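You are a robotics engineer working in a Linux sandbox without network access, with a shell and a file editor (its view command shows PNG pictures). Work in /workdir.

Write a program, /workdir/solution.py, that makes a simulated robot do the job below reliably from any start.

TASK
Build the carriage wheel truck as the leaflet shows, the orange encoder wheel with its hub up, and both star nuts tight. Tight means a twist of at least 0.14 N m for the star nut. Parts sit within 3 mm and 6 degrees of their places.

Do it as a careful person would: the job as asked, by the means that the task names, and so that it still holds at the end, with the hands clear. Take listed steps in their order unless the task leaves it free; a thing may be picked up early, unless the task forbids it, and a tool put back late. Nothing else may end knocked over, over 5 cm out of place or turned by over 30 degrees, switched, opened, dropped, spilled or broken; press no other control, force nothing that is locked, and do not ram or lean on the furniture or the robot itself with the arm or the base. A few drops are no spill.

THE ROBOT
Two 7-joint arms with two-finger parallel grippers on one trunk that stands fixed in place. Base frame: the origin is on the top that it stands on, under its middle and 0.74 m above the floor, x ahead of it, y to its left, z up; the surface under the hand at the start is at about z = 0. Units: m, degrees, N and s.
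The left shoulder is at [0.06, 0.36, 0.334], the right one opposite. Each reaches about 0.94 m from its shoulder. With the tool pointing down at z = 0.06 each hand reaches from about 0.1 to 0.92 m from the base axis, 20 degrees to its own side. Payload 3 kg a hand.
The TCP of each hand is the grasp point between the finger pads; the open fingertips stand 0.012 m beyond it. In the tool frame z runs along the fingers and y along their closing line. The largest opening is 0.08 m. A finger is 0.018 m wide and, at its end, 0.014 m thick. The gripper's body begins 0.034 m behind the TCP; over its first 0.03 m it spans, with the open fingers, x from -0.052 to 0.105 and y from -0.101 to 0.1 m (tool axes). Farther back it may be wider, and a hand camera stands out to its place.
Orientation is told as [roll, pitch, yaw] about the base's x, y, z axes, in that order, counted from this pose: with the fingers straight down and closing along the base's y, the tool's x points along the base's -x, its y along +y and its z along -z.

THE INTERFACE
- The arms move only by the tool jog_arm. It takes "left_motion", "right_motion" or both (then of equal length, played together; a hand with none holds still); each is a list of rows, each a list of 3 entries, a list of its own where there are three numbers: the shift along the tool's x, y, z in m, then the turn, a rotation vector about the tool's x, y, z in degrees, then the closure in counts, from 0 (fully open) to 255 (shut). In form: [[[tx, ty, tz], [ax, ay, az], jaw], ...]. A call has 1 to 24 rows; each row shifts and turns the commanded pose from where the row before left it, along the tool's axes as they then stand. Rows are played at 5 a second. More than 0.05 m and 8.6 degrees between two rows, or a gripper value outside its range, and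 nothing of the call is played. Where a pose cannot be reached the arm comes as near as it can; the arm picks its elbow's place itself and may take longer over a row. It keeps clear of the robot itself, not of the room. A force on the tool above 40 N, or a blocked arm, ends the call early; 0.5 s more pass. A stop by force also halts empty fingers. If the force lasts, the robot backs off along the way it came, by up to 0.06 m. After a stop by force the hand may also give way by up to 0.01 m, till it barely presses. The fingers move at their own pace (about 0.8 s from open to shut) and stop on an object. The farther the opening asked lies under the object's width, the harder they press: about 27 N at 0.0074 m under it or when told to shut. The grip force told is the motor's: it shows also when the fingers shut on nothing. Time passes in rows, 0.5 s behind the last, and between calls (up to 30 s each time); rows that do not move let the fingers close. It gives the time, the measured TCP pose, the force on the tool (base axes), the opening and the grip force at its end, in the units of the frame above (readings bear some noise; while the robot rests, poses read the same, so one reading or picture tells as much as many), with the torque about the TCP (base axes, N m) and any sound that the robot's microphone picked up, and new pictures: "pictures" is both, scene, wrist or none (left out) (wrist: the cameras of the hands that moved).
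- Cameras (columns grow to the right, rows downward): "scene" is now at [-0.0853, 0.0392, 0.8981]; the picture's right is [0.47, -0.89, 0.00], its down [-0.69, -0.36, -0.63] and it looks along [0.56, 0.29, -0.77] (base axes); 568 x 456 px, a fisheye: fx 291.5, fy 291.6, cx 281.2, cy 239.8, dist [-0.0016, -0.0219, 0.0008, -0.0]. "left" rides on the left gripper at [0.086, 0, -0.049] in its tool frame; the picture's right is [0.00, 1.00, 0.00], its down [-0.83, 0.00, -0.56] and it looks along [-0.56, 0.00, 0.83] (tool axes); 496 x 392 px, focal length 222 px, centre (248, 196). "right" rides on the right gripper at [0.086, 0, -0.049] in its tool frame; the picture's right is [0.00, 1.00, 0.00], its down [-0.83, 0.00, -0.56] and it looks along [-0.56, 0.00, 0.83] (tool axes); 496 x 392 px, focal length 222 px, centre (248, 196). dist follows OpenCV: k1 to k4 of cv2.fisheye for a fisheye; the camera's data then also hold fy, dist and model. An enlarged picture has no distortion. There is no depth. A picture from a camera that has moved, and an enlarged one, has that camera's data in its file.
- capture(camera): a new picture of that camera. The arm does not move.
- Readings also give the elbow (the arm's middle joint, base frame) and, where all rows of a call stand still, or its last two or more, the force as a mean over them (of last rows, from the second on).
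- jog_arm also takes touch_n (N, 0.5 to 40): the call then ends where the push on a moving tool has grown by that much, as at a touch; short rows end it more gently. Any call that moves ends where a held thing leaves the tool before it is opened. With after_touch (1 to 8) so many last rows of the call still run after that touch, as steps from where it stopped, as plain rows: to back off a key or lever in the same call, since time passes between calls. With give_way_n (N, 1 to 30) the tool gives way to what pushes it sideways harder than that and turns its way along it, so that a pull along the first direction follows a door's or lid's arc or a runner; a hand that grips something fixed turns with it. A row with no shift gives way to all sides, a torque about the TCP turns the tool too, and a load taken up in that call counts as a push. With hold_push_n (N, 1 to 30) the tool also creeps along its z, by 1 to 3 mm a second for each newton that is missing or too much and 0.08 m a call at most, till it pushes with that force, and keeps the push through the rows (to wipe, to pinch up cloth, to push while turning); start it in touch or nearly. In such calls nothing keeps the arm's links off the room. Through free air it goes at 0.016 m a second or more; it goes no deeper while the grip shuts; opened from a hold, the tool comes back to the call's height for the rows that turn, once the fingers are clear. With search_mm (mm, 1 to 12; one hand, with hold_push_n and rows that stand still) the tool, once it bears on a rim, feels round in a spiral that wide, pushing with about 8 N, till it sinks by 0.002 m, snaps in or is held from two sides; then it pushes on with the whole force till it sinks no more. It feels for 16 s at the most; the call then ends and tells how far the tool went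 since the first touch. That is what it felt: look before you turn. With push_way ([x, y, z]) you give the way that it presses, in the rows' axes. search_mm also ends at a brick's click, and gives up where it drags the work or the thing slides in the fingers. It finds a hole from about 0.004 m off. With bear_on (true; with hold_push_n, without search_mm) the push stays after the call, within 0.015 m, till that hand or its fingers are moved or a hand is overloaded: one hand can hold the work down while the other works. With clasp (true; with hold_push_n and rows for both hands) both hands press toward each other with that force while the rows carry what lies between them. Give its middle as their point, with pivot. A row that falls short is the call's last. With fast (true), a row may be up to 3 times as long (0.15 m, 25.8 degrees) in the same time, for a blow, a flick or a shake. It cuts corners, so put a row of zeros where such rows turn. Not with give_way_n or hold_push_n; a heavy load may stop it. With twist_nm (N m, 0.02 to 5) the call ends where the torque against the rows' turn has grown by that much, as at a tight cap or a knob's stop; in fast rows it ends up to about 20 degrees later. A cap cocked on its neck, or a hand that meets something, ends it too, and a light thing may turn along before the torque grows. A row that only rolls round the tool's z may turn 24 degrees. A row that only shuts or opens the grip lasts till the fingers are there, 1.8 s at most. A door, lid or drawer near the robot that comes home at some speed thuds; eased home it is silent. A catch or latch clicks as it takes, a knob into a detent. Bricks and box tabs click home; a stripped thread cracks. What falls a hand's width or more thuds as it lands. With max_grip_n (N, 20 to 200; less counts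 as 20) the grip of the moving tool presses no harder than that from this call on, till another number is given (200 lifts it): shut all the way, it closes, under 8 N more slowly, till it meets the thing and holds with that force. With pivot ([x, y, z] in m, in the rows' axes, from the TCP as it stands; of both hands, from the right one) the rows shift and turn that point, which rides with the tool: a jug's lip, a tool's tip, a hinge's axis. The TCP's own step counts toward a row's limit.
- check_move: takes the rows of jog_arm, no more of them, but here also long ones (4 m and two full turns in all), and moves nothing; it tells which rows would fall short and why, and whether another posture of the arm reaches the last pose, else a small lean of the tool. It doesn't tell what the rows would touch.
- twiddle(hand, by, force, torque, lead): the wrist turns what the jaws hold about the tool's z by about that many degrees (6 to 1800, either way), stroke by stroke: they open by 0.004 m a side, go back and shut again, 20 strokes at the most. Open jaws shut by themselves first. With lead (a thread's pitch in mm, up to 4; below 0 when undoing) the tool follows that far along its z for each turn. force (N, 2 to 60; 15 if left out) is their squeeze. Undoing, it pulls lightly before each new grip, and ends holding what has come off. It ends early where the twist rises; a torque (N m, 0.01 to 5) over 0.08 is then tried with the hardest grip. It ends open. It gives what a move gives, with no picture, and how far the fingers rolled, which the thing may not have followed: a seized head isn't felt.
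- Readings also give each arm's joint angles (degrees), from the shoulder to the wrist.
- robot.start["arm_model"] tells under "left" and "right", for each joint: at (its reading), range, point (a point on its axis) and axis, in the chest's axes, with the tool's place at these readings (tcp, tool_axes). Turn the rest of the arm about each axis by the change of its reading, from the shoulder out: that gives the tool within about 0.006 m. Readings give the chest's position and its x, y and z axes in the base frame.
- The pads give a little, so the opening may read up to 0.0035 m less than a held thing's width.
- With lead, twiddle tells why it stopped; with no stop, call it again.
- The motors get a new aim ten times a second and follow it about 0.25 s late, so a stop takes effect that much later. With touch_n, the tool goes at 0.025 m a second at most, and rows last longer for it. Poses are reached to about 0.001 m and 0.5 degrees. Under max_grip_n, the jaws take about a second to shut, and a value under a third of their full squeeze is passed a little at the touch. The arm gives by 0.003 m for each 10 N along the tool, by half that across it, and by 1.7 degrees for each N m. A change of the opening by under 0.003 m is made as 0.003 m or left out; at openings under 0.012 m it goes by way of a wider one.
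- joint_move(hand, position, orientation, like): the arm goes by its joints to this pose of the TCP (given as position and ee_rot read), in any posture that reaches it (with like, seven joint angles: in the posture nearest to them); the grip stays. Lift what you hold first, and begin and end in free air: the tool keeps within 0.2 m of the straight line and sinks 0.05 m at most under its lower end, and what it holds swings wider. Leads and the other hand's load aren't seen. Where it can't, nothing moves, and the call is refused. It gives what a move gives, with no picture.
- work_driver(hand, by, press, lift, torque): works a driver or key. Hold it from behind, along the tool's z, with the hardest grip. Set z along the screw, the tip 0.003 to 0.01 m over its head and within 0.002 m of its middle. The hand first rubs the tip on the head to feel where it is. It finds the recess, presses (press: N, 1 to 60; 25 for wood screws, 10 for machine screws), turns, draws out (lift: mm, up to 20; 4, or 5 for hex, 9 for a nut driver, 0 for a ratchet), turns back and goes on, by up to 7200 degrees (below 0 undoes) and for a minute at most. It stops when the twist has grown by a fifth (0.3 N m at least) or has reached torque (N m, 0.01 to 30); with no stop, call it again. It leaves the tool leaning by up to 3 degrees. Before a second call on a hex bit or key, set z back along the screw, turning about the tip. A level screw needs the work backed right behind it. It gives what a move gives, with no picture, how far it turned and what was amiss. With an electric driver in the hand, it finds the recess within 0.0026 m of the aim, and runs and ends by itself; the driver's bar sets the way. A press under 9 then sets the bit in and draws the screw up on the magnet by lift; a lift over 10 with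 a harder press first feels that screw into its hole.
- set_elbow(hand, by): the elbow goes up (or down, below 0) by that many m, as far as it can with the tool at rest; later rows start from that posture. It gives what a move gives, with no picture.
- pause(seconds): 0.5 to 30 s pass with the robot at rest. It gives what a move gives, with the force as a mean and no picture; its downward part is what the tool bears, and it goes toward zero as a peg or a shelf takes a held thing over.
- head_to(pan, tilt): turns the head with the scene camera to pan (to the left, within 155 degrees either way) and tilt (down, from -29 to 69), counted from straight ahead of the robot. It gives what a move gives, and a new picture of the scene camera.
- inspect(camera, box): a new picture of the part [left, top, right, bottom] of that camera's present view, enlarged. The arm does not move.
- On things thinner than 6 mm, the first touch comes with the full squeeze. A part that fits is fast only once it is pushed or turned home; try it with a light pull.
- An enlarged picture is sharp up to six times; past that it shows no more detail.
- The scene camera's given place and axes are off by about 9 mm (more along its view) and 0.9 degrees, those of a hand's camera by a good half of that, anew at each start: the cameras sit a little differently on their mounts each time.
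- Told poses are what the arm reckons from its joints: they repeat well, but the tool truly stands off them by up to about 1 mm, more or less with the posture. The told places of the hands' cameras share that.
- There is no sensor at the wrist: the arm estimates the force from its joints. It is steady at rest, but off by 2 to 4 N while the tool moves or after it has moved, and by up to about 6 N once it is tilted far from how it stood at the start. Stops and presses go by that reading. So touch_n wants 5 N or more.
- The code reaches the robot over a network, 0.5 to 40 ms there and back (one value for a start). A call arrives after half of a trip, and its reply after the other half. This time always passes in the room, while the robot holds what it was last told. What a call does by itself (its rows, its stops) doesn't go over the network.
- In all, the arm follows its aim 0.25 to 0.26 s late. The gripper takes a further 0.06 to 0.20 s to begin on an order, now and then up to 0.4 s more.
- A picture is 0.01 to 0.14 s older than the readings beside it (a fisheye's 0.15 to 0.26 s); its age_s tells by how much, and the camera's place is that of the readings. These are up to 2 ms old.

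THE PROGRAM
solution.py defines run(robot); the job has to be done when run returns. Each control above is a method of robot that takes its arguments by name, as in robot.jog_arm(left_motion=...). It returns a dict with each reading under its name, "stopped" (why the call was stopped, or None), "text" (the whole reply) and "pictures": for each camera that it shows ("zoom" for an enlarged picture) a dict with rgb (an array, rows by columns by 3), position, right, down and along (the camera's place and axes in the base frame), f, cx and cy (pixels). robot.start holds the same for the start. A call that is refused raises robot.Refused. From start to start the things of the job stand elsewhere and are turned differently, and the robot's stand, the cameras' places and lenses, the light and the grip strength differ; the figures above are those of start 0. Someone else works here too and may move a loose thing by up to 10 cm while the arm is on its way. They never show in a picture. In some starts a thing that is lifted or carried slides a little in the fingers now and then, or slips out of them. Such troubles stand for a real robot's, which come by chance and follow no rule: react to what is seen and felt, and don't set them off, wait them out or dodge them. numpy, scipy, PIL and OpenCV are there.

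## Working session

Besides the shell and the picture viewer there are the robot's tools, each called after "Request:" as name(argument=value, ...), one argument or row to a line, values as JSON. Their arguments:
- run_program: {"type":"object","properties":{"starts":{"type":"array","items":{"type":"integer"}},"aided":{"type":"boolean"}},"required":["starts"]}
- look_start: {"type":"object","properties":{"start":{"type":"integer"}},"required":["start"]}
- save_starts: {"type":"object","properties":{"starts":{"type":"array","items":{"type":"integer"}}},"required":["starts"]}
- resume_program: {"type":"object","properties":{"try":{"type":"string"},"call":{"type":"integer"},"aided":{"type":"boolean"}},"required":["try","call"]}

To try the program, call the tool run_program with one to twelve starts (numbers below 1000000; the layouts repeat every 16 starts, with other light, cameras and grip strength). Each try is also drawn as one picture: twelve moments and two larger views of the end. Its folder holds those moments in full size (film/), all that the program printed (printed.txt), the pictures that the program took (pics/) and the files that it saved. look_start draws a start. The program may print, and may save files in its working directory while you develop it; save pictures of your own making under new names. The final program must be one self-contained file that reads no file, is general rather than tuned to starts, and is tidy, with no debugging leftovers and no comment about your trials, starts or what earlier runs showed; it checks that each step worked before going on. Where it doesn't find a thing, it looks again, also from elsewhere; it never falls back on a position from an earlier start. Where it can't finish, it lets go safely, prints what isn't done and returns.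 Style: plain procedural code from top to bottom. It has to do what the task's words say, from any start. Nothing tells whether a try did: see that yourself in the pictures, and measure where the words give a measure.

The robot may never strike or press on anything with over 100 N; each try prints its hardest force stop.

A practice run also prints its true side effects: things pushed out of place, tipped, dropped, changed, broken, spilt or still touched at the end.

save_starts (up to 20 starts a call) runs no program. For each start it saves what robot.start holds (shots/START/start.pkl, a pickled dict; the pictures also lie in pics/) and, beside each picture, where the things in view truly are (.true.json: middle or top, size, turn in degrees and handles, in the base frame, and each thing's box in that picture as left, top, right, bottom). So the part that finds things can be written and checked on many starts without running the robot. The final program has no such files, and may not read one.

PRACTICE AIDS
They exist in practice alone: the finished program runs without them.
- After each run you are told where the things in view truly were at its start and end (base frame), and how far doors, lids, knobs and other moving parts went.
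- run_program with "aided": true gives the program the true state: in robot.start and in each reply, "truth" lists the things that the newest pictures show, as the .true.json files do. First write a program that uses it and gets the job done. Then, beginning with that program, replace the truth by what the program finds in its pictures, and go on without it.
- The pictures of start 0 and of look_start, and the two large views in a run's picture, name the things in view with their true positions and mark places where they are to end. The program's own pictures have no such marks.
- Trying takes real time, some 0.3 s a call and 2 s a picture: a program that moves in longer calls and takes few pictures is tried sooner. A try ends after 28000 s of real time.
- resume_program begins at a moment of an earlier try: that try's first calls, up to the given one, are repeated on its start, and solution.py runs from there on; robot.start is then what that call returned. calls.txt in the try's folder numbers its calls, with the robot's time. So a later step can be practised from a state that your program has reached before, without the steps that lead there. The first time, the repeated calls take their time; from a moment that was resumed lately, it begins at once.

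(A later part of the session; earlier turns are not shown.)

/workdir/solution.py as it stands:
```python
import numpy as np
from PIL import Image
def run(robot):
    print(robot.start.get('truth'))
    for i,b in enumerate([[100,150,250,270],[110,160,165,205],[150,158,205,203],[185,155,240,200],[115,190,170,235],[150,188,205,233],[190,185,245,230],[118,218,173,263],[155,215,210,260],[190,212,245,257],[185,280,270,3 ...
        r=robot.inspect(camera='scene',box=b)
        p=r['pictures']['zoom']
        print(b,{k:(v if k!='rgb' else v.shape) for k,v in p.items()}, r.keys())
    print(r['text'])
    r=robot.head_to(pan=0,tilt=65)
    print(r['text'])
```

Request:
run_program(
  starts=[7],
  aided=true,
)

```text
start 7: the program ran to its end; ended at 2 s after 14 calls; force stops 0; side effects: none; picture: runs/003_start7/film.png
truly, at the start (base frame, m): truck plate middle [0.267, 0.057, 0.038], turned -88.0 degrees; grooved wheel middle [0.405, 0.44, 0.009], turned 46.0 degrees; grooved wheel middle [0.169, -0.041, 0.009], turned -80.0 degrees; encoder wheel middle [0.305, -0.339, 0.013], turned 39.0 degrees; keeper bar middle [0.374, 0.037, 0.005], turned 73.0 degrees; star nut middle [0.406, 0.19, 0.008], turned -80.0 degrees; star nut middle [0.445, -0.21, 0.008], turned 177.0 degrees; leaflet middle [0.568, 0.163, 0.133], turned -95.0 degrees
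truly, at the end (base frame, m): truck plate middle [0.267, 0.057, 0.038], turned -88.0 degrees; brass spacer middle [0.144, 0.061, 0.005], turned -130.0 degrees; grooved wheel middle [0.405, 0.44, 0.009], turned 46.0 degrees; brass spacer middle [0.029, -0.086, 0.005], turned -85.0 degrees; brass spacer middle [0.087, 0.119, 0.005], turned -56.0 degrees; grooved wheel middle [0.169, -0.041, 0.009], turned -80.0 degrees; encoder wheel middle [0.305, -0.339, 0.013], turned 39.0 degrees; keeper bar middle [0.374, 0.037, 0.005], turned 73.0 degrees; star nut middle [0.406, 0.19, 0.008], turned -80.0 degrees; star nut middle [0.445, -0.21, 0.008], turned 177.0 degrees; leaflet middle [0.568, 0.163, 0.133], turned -95.0 degrees
293, -0.4983]), 'along': array([ 0.4805, -0.1318, -0.867 ]), 'f': 2118.9, 'cx': 1039.5, 'cy': 302.1, 'age_s': 0.208, 'rgb': (568, 568, 3)} dict_keys(['stopped', 'text', '7.27 times; it has an f, cx and cy of its own', 'truth', 'pictures'])
[190, 212, 245, 257] {'position': array([-0.0897, -0.0193,  0.8853]), 'right': array([-0.2645, -0.9644,  0.    ]), 'down': array([-0.8361,  0.2293, -0.4983]), 'along': array([ 0.4805, -0.1318, -0.867 ]), 'f': 2118.9, 'cx': 760.3, 'cy': 324.2, 'age_s': 0.181, 'rgb': (568, 568, 3)} dict_keys(['stopped', 'text', '7.27 times; it has an f, cx and cy of its own', 'truth', 'pictures'])
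[185, 280, 270, 325] {'position': array([-0.0897, -0.0193,  0.8853]), 'right': array([-0.2645, -0.9644,  0.    ]), 'down': array([-0.8361,  0.2293, -0.4983]), 'along': array([ 0.4805, -0.1318, -0.867 ]), 'f': 1803.9, 'cx': 637.5, 'cy': -124.0, 'age_s': 0.197, 'rgb': (568, 568, 3)} dict_keys(['stopped', 'text', '6.19 times; it has an f, cx and cy of its own', 'truth', 'pictures'])
[195, 250, 260, 290] {'position': array([-0.0897, -0.0193,  0.8853]), 'right': array([-0.2645, -0.9644,  0.    ]), 'down': array([-0.8361,  0.2293, -0.4983]), 'along': array([ 0.4805, -0.1318, -0.867 ]), 'f': 2118.9, 'cx': 687.2, 'cy': 56.6, 'age_s': 0.194, 'rgb': (568, 568, 3)} dict_keys(['stopped', 'text', '7.27 times; it has an f, cx and cy of its own', 'truth', 'pictures'])
[215, 300, 310, 370] {'position': array([-0.0897, -0.0193,  0.8853]), 'right': array([-0.2645, -0.9644,  0.    ]), 'down': array([-0.8361,  0.2293, -0.4983]), 'along': array([ 0.4805, -0.1318, -0.867 ]), 'f': 1600.7, 'cx': 397.6, 'cy': -275.5, 'age_s': 0.21, 'rgb': (568, 568, 3)} dict_keys(['stopped', 'text', '5.49 times; it has an f, cx and cy of its own', 'truth', 'pictures'])
5.49 times; it has an f, cx and cy of its own
time_s: 1.8
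left_position: [0.6607, 0.1703, 0.3297]
left_ee_rot: [0.0, 0.0, 0.0]
left_force: [0.0, 0.2, 0.1]
left_moment: [-0.03, 0.0, -0.01]
left_width: 0.08
left_finger_force: 0.0
left_joint angles: [12.9, 14.4, 5.1, 100.0, -1.4, 65.7, 18.5]
left_elbow: [0.2121, 0.317, 0.62]
right_position: [0.5092, -0.2735, 0.2837]
right_ee_rot: [0.0, 0.0, 0.0]
right_force: [0.0, -0.1, 0.1]
right_moment: [0.02, 0.0, 0.01]
right_width: 0.08
right_finger_force: 0.1
right_joint angles: [5.4, -12.0, 5.4, 139.7, 1.4, 52.3, 9.8]
right_elbow: [0.074, -0.351, 0.66]
chest position: [-0.0001, -0.0002, 0.3339]
chest axes: [[1.0, 0.0, 0.0], [0.0, 1.0, 0.0], [0.0, 0.0, 1.0]]
head pan, tilt: [-0.1, 65.0]
```

```bash
cd /workdir; ls runs/003_start7 runs/003_start7/*/; cat runs/003_start7/calls.txt | head; python3 -c "
from PIL import Image
import glob
fs=sorted(glob.glob('runs/003_start7/pics/*zoom*.png'))
im=Image.new('RGB',(568*3,568*3))
for i,f in enumerate(fs[1:10]): im.paste(Image.open(f),(568*(i%3),568*(i//3)))
im.save('pics/leaf.png')
im=Image.new('RGB',(568*2,568*2))
for i,f in enumerate([fs[0]]+fs[10:13]): im.paste(Image.open(f),(568*(i%2),568*(i//2)))
im.save('pics/parts.png')
"
```

```text
runs/003_start7:
calls.txt
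film
film.png
pics
printed.txt
solution.py

runs/003_start7/film/:
00_0s.png
01_0s.png
02_0s.png
03_2s.png
04_2s.png
05_2s.png
06_2s.png
07_2s.png
08_2s.png
09_2s.png
10_2s.png
11_2s.png

runs/003_start7/pics/:
000_left.json
000_left.png
000_right.json
000_right.png
000_scene.json
000_scene.png
001_zoom.json
001_zoom.png
002_zoom.json
002_zoom.png
003_zoom.json
003_zoom.png
004_zoom.json
004_zoom.png
005_zoom.json
005_zoom.png
006_zoom.json
006_zoom.png
007_zoom.json
007_zoom.png
008_zoom.json
008_zoom.png
009_zoom.json
009_zoom.png
010_zoom.json
010_zoom.png
011_zoom.json
011_zoom.png
012_zoom.json
012_zoom.png
013_zoom.json
013_zoom.png
014_scene.json
014_scene.png
1 0.1 s inspect
2 0.1 s inspect
3 0.1 s inspect
4 0.2 s inspect
5 0.2 s inspect
6 0.2 s inspect
7 0.3 s inspect
8 0.3 s inspect
9 0.4 s inspect
10 0.4 s inspect
```

View /workdir/pics/leaf.png

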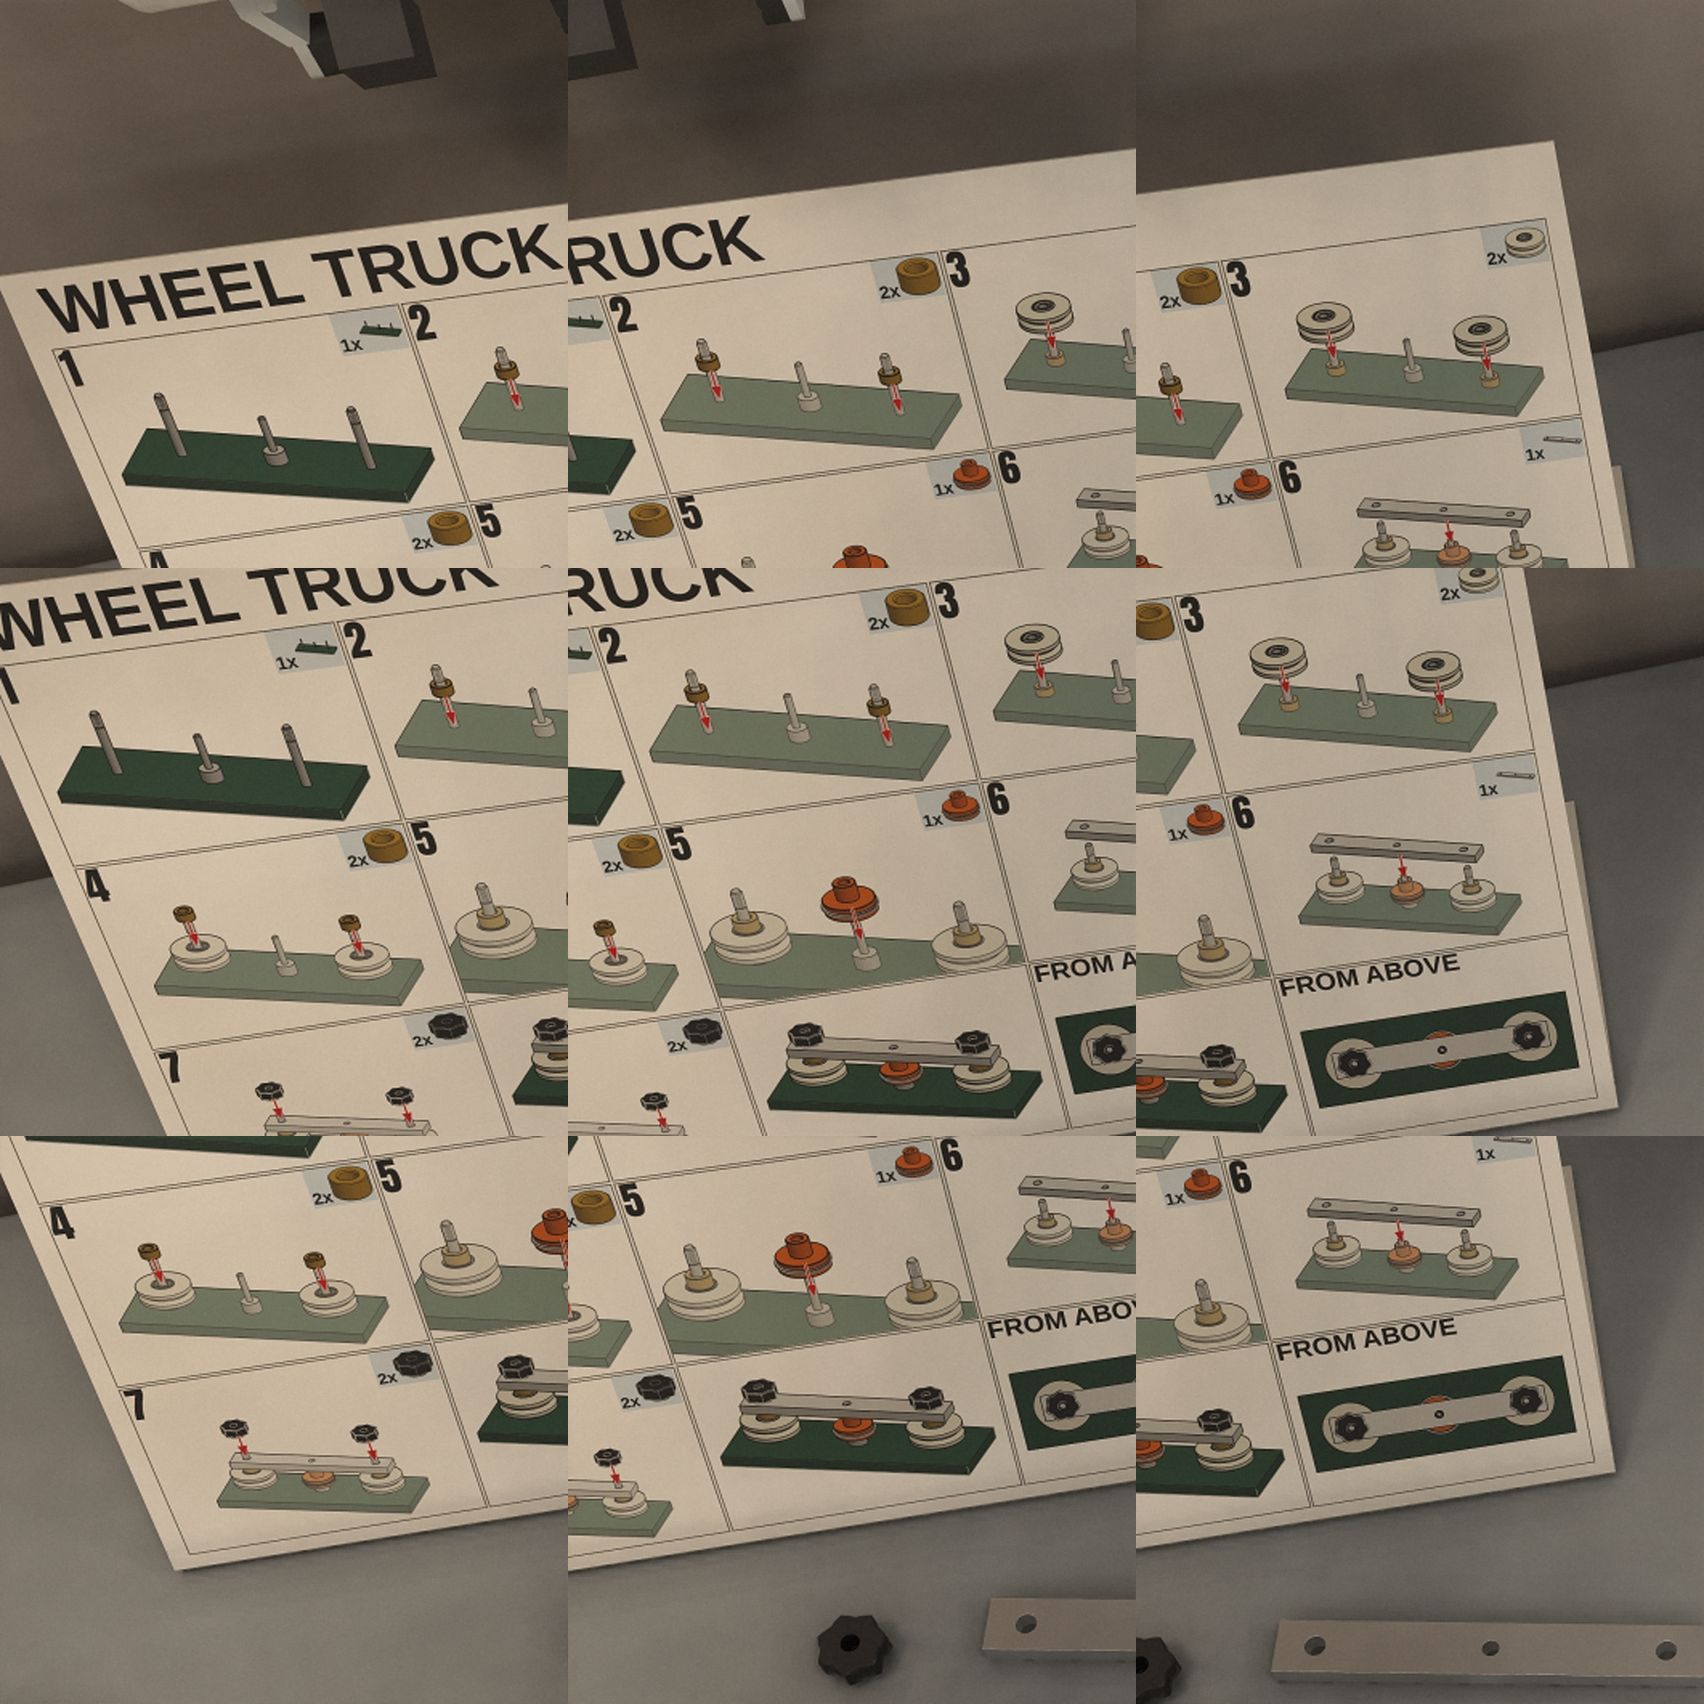

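View /workdir/pics/parts.png

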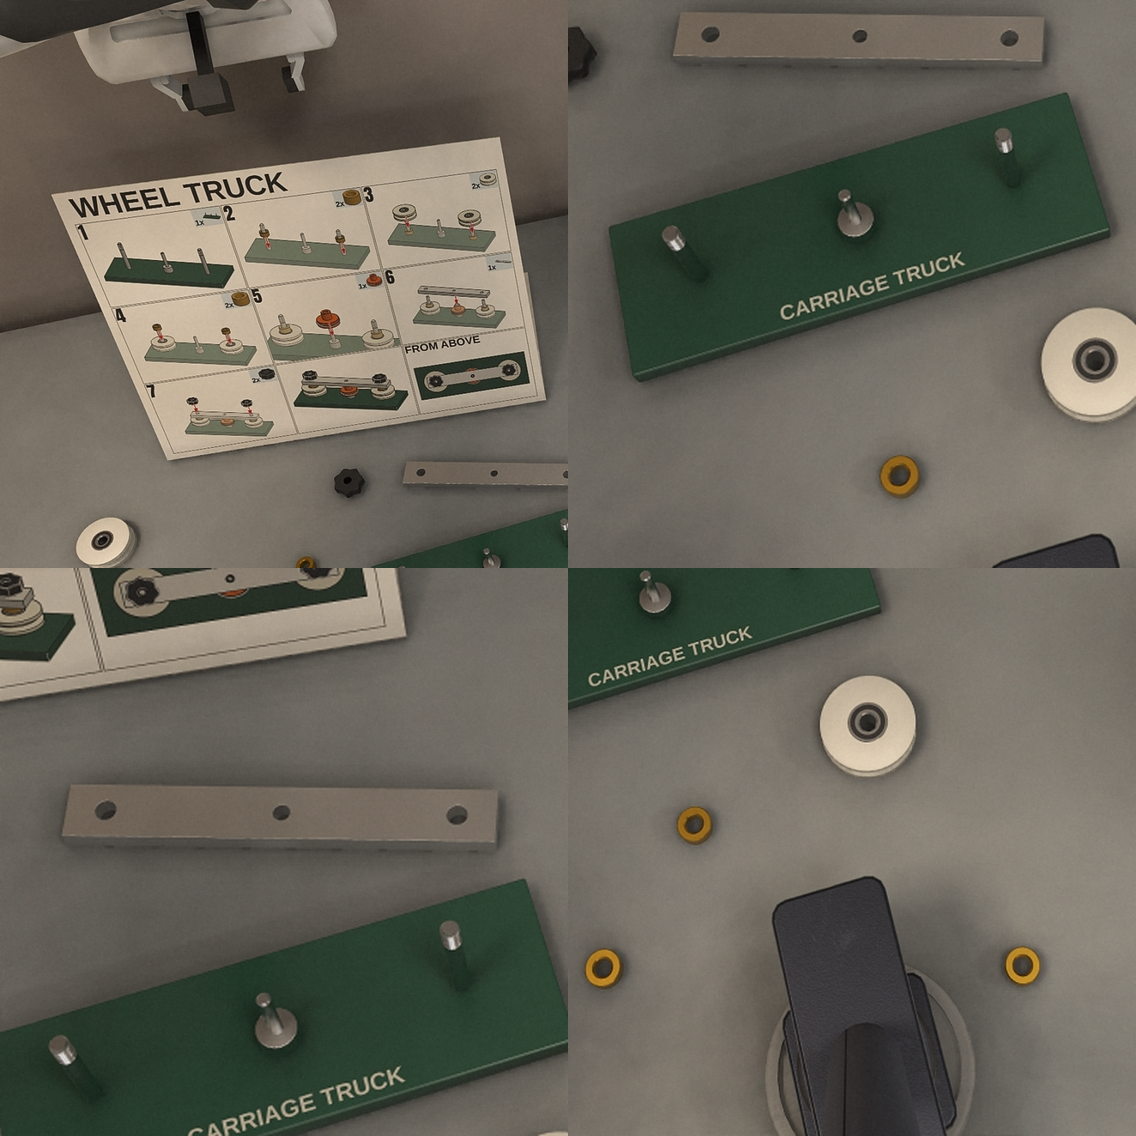

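View /workdir/runs/003_start7/film.png

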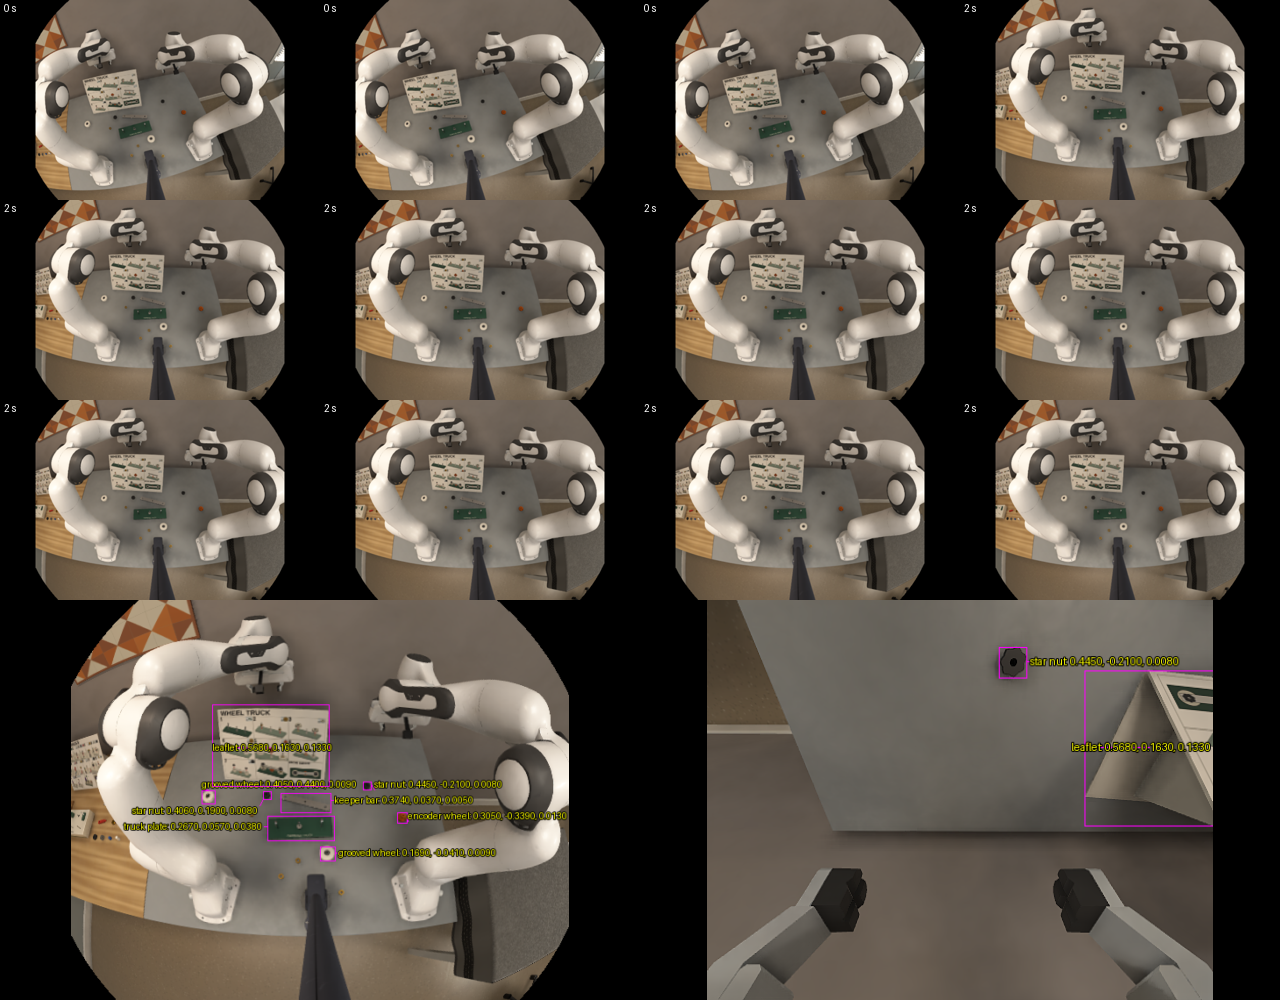

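Request:
look_start(
  start=4,
)

```text
time_s: 0.0
left_position: [0.4886, 0.282, 0.3148]
left_ee_rot: [0.0, 0.0, 0.0]
left_force: [0.0, 0.0, 0.0]
left_moment: [0.0, 0.0, 0.0]
left_width: 0.08
left_finger_force: 0.0
left_joint angles: [6.2, -18.2, 3.9, 140.9, 1.4, 57.3, 9.2]
left_elbow: [0.0389, 0.3569, 0.6598]
right_position: [0.4535, -0.171, 0.2549]
right_ee_rot: [0.0, 0.0, 0.1]
right_force: [0.0, 0.0, 0.0]
right_moment: [0.0, 0.0, 0.0]
right_width: 0.08
right_finger_force: 0.0
right_joint angles: [18.1, -13.1, 7.5, 145.4, 2.3, 47.5, 23.8]
right_elbow: [0.064, -0.3469, 0.66]
chest position: [-0.0001, -0.0001, 0.3341]
chest axes: [[1.0, -0.0002, 0.0], [0.0002, 1.0, 0.0], [0.0, 0.0, 1.0]]
head pan, tilt: [-26.7, 54.5]
pictures: runs/004_start4/pics/000_scene.png, runs/004_start4/pics/000_right.png, runs/004_start4/pics/000_left.png
```

```bash
mkdir -p /workdir/dev; cd /workdir/dev; cat > base.py <<'EOF'
import numpy as np, pickle, time
from scipy.spatial.transform import Rotation as Rot
R0=np.diag([-1.,1.,-1.])
S={}
LOG=[]
def note(r):
    for h in ('left','right'):
        if h+'_position' in r:
            S[h]=dict(p=np.array(r[h+'_position']),R=Rot.from_euler('xyz',r[h+'_ee_rot'],degrees=True).as_matrix()@R0,w=r[h+'_width'],F=np.array(r[h+'_force']),M=np.array(r[h+'_moment']),g=r[h+'_finger_force'],q=r[h+'_joint angles'])
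    if 'time_s' in r: S['t']=r['time_s']
    return r
JAW={'left':0,'right':0}
def ori(yaw,pitch=0,roll=0):
    return Rot.from_euler('ZYX',[yaw,pitch,roll],degrees=True).as_matrix()@R0
def rows_to(p0,Ra,p1,Rb,jaw,step=0.045,turn=8,nmin=1):
    rv=Rot.from_matrix(Ra.T@Rb).as_rotvec(degrees=True)
    d=np.array(p1)-p0
    n=int(max(nmin,np.ceil(np.linalg.norm(d)/step),np.ceil(np.linalg.norm(rv)/turn)))
    rows=[];R=Ra
    for i in range(n):
        rows.append([(R.T@d/n).tolist(),(rv/n).tolist(),int(jaw)])
        R=R@Rot.from_rotvec(rv/n,degrees=True).as_matrix()
    return rows
def move(robot,h,p,R=None,jaw=None,step=0.045,turn=8,**kw):
    if R is None: R=S[h]['R']
    if jaw is not None: JAW[h]=jaw
    rows=rows_to(S[h]['p'],S[h]['R'],p,R,JAW[h],step,turn)
    for i in range(0,len(rows),24):
        r=note(robot.jog_arm(**{h+'_motion':rows[i:i+24]},**kw))
        if r['stopped']: print('stopped',r['stopped']); break
    e=(S[h]['p']-p)*1000
    print('move',h,np.round(p,4),'err',e.round(1),np.linalg.norm(Rot.from_matrix(R.T@S[h]['R']).as_rotvec(degrees=True)).round(2),'F',S[h]['F'],'w',S[h]['w'],'t',S['t'])
    return r
def grip(robot,h,jaw,**kw):
    JAW[h]=jaw
    r=note(robot.jog_arm(**{h+'_motion':[[[0,0,0],[0,0,0],int(jaw)]]},**kw))
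    print('grip',h,jaw,S[h]['w'],S[h]['g'],S[h]['F'],r['stopped'],S['t'])
    return r
def extra(r):
    return [l for l in r['text'].split('\n') if not l.startswith(('left_','right_','chest','head pan'))]
def keep(pic,h,tag,truth=None):
    LOG.append(dict(pic=pic,h=h,tag=tag,S=dict(S[h]) if h in S else None,truth=truth))
    return pic
def shot(robot,h,tag=''):
    r=robot.capture(camera=h)
    return keep(r['pictures'][h],h,tag,r.get('truth'))
def proj(pic,P):
    d=np.asarray(P)-pic['position']
    z=d@pic['along']
    return np.stack([pic['cx']+pic['f']*(d@pic['right'])/z,pic['cy']+pic['f']*(d@pic['down'])/z],-1)
def zoom(robot,h,box,tag=''):
    r=robot.inspect(camera=h,box=[int(b) for b in box])
    return keep(r['pictures']['zoom'],h,tag,r.get('truth'))
def zoom_at(robot,h,pic,P,half=42,tag=''):
    u,v=proj(pic,P)
    H,W=pic['rgb'].shape[:2]
    u=np.clip(u,half,W-half);v=np.clip(v,half,H-half)
    return zoom(robot,h,[u-half,v-half,u+half,v+half],tag)
def dump():
    pickle.dump(LOG,open('log.pkl','wb'))
def truth(r,name):
    return [t for t in r['truth'] if t['name']==name]
EOF
cat > e1.py <<'EOF'
def run(robot):
    note(robot.start)
    t0=time.time()
    pl=truth(robot.start,'truck plate')[0]
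    c=np.array(pl['centre'])
    h='right'
    move(robot,'left',[0.45,0.45,0.35],ori(0))
    move(robot,h,[0.35,-0.2,0.3],ori(0))
    p=shot(robot,h,'a')
    for j in (0,128,200,255):
        grip(robot,h,j)
        p=shot(robot,h,'f')
        zoom(robot,h,[248-130,230,248+130,392],'f')
        zoom(robot,h,[248-42,263,248+42,347],'f')
    grip(robot,h,0)
    move(robot,h,[c[0],c[1],0.12],ori(0))
    p=shot(robot,h,'plate')
    for dy in (-0.08,0,0.08):
        zoom_at(robot,h,p,[c[0],c[1]+dy,0.05],70)
    move(robot,h,[c[0]-0.02,c[1]-0.08,0.10],ori(0))
    p=shot(robot,h,'plate')
    zoom_at(robot,h,p,[c[0],c[1]-0.08,0.07],42)
    move(robot,h,[0.25,-0.10,0.25],ori(-90))
    p=shot(robot,h,'post')
    move(robot,h,[0.25,-0.0,0.2],ori(-150))
    p=shot(robot,h,'post')
    r=robot.capture(camera='scene')
    for yaw in (-180,-135,-90,-45,0,45,90,135):
        for tgt in ([0.029,-0.086,0.013],):
            rows=rows_to(S[h]['p'],S[h]['R'],[tgt[0],tgt[1],0.1],ori(yaw),0,0.2,40)+rows_to(np.array([tgt[0],tgt[1],0.1]),ori(yaw),tgt,ori(yaw),0,0.2,40)
            r=robot.check_move(right_motion=rows)
            print(yaw,tgt,len(rows),r['text'],list(r.keys()))
    print(time.time()-t0)
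    dump()
EOF
cat > mk.sh <<'EOF'
#!/bin/bash
cd /workdir/dev; cat "$@" > ../solution.py
EOF
chmod +x mk.sh; ./mk.sh base.py e1.py
```

```text
(no output)
```

Request:
run_program(
  starts=[7],
  aided=true,
)

```text
start 7: the program ran to its end; ended at 18 s after 41 calls; force stops 0; side effects: none; picture: runs/005_start7/film.png
truly, at the start (base frame, m): truck plate middle [0.267, 0.057, 0.038], turned -88.0 degrees; grooved wheel middle [0.405, 0.44, 0.009], turned 46.0 degrees; grooved wheel middle [0.169, -0.041, 0.009], turned -80.0 degrees; encoder wheel middle [0.305, -0.339, 0.013], turned 39.0 degrees; keeper bar middle [0.374, 0.037, 0.005], turned 73.0 degrees; star nut middle [0.406, 0.19, 0.008], turned -80.0 degrees; star nut middle [0.445, -0.21, 0.008], turned 177.0 degrees; leaflet middle [0.568, 0.163, 0.133], turned -95.0 degrees
truly, at the end (base frame, m): truck plate middle [0.267, 0.057, 0.038], turned -88.0 degrees; brass spacer middle [0.144, 0.061, 0.005], turned -130.0 degrees; grooved wheel middle [0.405, 0.44, 0.009], turned 46.0 degrees; brass spacer middle [0.029, -0.086, 0.005], turned -85.0 degrees; brass spacer middle [0.087, 0.119, 0.005], turned -56.0 degrees; grooved wheel middle [0.169, -0.041, 0.009], turned -80.0 degrees; encoder wheel middle [0.305, -0.339, 0.013], turned 39.0 degrees; keeper bar middle [0.374, 0.037, 0.005], turned 73.0 degrees; star nut middle [0.406, 0.19, 0.008], turned -80.0 degrees; star nut middle [0.445, -0.21, 0.008], turned 177.0 degrees; leaflet middle [0.568, 0.163, 0.133], turned -95.0 degrees
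.4  0.4] 0.14 F [-0.7  1.6  0.9] w 0.08 t 16.4
move right [ 0.25 -0.    0.2 ] err [ -0.4 -61.1  30.6] 36.9 F [-0.7  0.6 -0.8] w 0.08 t 17.9
-180 [0.029, -0.086, 0.013] 3 right hand would fall short: row 1, 2, 3 (row 1: the arm would meet the robot's body; short by 0.129 m and 33.0 degrees; no clear posture reaches the last pose from here) ['stopped', 'text', 'right hand would fall short', 'truth', 'pictures']
-135 [0.029, -0.086, 0.013] 3 right hand would fall short: row 1, 2, 3 (row 1: the arm would meet the robot's body; short by 0.129 m and 11.0 degrees; no clear posture reaches the last pose from here) ['stopped', 'text', 'right hand would fall short', 'truth', 'pictures']
-90 [0.029, -0.086, 0.013] 3 right hand would fall short: row 1, 2, 3 (row 1: the arm would meet the robot's body; short by 0.124 m and 11.0 degrees; no clear posture reaches the last pose from here; it does with the tool turned by [0.0, 30.0, 0.0] degrees about the base axes) ['stopped', 'text', 'right hand would fall short', 'truth', 'pictures']
-45 [0.029, -0.086, 0.013] 3 right hand would fall short: row 2, 3 (row 2: the arm would meet the robot's body; short by 0.091 m and 24.0 degrees; no clear posture reaches the last pose from here; it does with the tool turned by [15.0, 0.0, 0.0] degrees about the base axes) ['stopped', 'text', 'right hand would fall short', 'truth', 'pictures']
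0 [0.029, -0.086, 0.013] 4 right hand would fall short: row 4 (row 4: the arm would meet the robot's body; short by 0.087 m and 0.0 degrees; no clear posture reaches the last pose from here) ['stopped', 'text', 'right hand would fall short', 'truth', 'pictures']
45 [0.029, -0.086, 0.013] 5 right hand would fall short: row 3, 4, 5 (row 3: the arm would meet the robot's body; short by 0.026 m and 16.0 degrees; no clear posture reaches the last pose from here) ['stopped', 'text', 'right hand would fall short', 'truth', 'pictures']
90 [0.029, -0.086, 0.013] 5 right hand would fall short: row 1, 2, 3, 4, 5 (row 1: joint 7 at its end (1 is at the shoulder); short by 0.064 m and 39.0 degrees; another posture of the arm reaches the last pose) ['stopped', 'text', 'right hand would fall short', 'truth', 'pictures']
135 [0.029, -0.086, 0.013] 4 right hand would fall short: row 1, 2, 3, 4 (row 1: joint 7 at its end (1 is at the shoulder); short by 0.086 m and 37.0 degrees; another posture of the arm reaches the last pose) ['stopped', 'text', 'right hand would fall short', 'truth', 'pictures']
16.547213315963745
```

```bash
cd /workdir; ls runs/005_start7 runs/005_start7/pics | grep -v json | tr '\n' ' '; head -22 runs/005_start7/printed.txt
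cat > dev/mont.py <<'EOF'
import sys,glob
from PIL import Image, ImageDraw
def mont(fs,out,cols=4,size=420):
    rows=(len(fs)+cols-1)//cols
    im=Image.new('RGB',(size*cols,size*rows))
    for i,f in enumerate(fs):
        a=Image.open(f).convert('RGB'); s=size/max(a.size); a=a.resize((int(a.width*s),int(a.height*s)),Image.LANCZOS)
        ImageDraw.Draw(a).text((3,3),f.split('/')[-1],fill=(255,255,0))
        im.paste(a,(size*(i%cols),size*(i//cols)))
    im.save(out)
if __name__=='__main__':
    run=glob.glob(f'/workdir/runs/{int(sys.argv[1]):03d}_*')[0]
    ids=[]
    for t in sys.argv[2].split(','):
        if '-' in t: a,b=t.split('-'); ids+=range(int(a),int(b)+1)
        else: ids.append(int(t))
    fs=[f for i in ids for f in sorted(glob.glob(f'{run}/pics/{i:03d}_*.png'))]
    mont(fs,'/workdir/pics/m.png',int(sys.argv[3]) if len(sys.argv)>3 else 4,int(sys.argv[4]) if len(sys.argv)>4 else 420)
EOF
python3 dev/mont.py 5 1-60 5 340
```

```text
runs/005_start7: calls.txt film film.png log.pkl pics printed.txt solution.py  runs/005_start7/pics: 000_left.png 000_right.png 000_scene.png 003_right.png 005_right.png 007_zoom.png 008_zoom.png 010_right.png 011_zoom.png 012_zoom.png 014_right.png 015_zoom.png 016_zoom.png 018_right.png 019_zoom.png 020_zoom.png 024_right.png 025_zoom.png 026_zoom.png 027_zoom.png 029_right.png 030_zoom.png 033_right.png 035_right.png 036_scene.png move left [0.45 0.45 0.35] err [1.3 0.1 0. ] 0.1 F [-0.1 -1.3  2.4] w 0.08 t 2.9
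move right [ 0.35 -0.2   0.3 ] err [-0.7 -0.9 -0.1] 0.32 F [ 1.2 -0.3 -0.3] w 0.08 t 4.2
grip right 0 0.08 0.1 [ 1.  -0.1 -0.2] None 5.0
grip right 128 0.04 0.0 [ 1.1 -0.2 -0.2] None 6.2
grip right 200 0.017 0.0 [ 1.  -0.4 -0.1] None 7.5
grip right 255 0.0 25.1 [ 1.1 -0.2 -0.1] None 8.5
grip right 0 0.08 0.1 [ 1.  -0.3  0. ] None 10.1
move right [0.267 0.057 0.12 ] err [ 0.1 -0.5 -0.2] 0.1 F [-0.5 -0.3  0.7] w 0.08 t 12.4
move right [ 0.247 -0.023  0.1  ] err [1.  0.6 0.2] 0.32 F [-0.1  0.9 -0.2] w 0.08 t 13.4
move right [ 0.25 -0.1   0.25] err [-0.4  0.4  0.4] 0.14 F [-0.7  1.6  0.9] w 0.08 t 16.4
move right [ 0.25 -0.    0.2 ] err [ -0.4 -61.1  30.6] 36.9 F [-0.7  0.6 -0.8] w 0.08 t 17.9
-180 [0.029, -0.086, 0.013] 3 right hand would fall short: row 1, 2, 3 (row 1: the arm would meet the robot's body; short by 0.129 m and 33.0 degrees; no clear posture reaches the last pose from here) ['stopped', 'text', 'right hand would fall short', 'truth', 'pictures']
-135 [0.029, -0.086, 0.013] 3 right hand would fall short: row 1, 2, 3 (row 1: the arm would meet the robot's body; short by 0.129 m and 11.0 degrees; no clear posture reaches the last pose from here) ['stopped', 'text', 'right hand would fall short', 'truth', 'pictures']
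-90 [0.029, -0.086, 0.013] 3 right hand would fall short: row 1, 2, 3 (row 1: the arm would meet the robot's body; short by 0.124 m and 11.0 degrees; no clear posture reaches the last pose from here; it does with the tool turned by [0.0, 30.0, 0.0] degrees about the base axes) ['stopped', 'text', 'right hand would fall short', 'truth', 'pictures']
-45 [0.029, -0.086, 0.013] 3 right hand would fall short: row 2, 3 (row 2: the arm would meet the robot's body; short by 0.091 m and 24.0 degrees; no clear posture reaches the last pose from here; it does with the tool turned by [15.0, 0.0, 0.0] degrees about the base axes) ['stopped', 'text', 'right hand would fall short', 'truth', 'pictures']
0 [0.029, -0.086, 0.013] 4 right hand would fall short: row 4 (row 4: the arm would meet the robot's body; short by 0.087 m and 0.0 degrees; no clear posture reaches the last pose from here) ['stopped', 'text', 'right hand would fall short', 'truth', 'pictures']
45 [0.029, -0.086, 0.013] 5 right hand would fall short: row 3, 4, 5 (row 3: the arm would meet the robot's body; short by 0.026 m and 16.0 degrees; no clear posture reaches the last pose from here) ['stopped', 'text', 'right hand would fall short', 'truth', 'pictures']
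90 [0.029, -0.086, 0.013] 5 right hand would fall short: row 1, 2, 3, 4, 5 (row 1: joint 7 at its end (1 is at the shoulder); short by 0.064 m and 39.0 degrees; another posture of the arm reaches the last pose) ['stopped', 'text', 'right hand would fall short', 'truth', 'pictures']
135 [0.029, -0.086, 0.013] 4 right hand would fall short: row 1, 2, 3, 4 (row 1: joint 7 at its end (1 is at the shoulder); short by 0.086 m and 37.0 degrees; another posture of the arm reaches the last pose) ['stopped', 'text', 'right hand would fall short', 'truth', 'pictures']
16.547213315963745
```

View /workdir/pics/m.png

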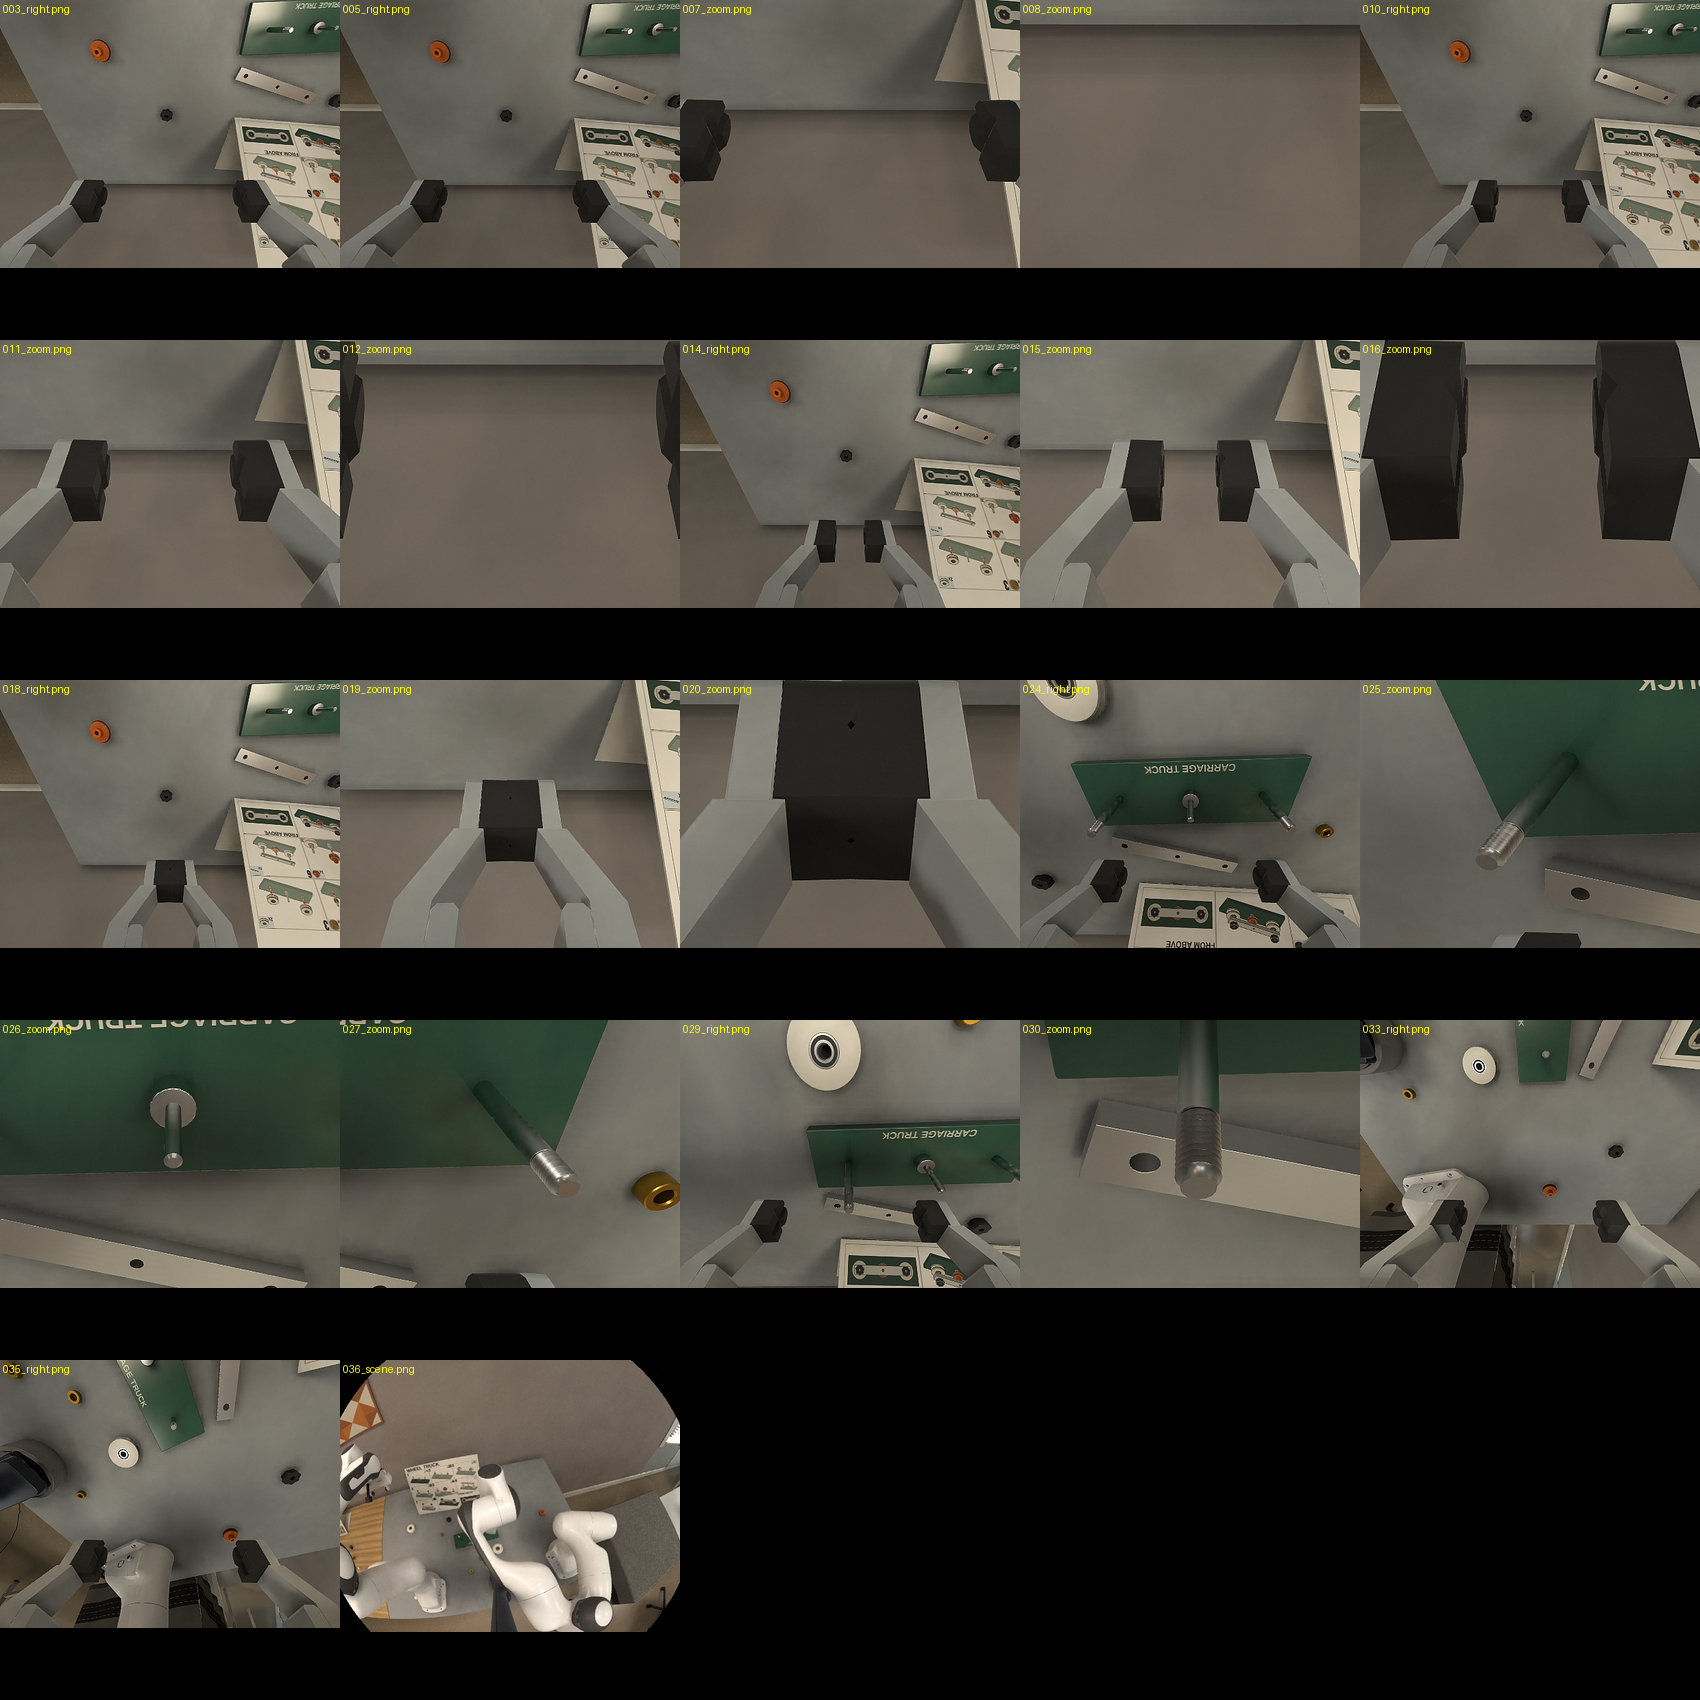

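```bash
cd /workdir; python3 dev/mont.py 5 11,15,19,26,27,30,24,29,35 3 560
```

```text
(no output)
```

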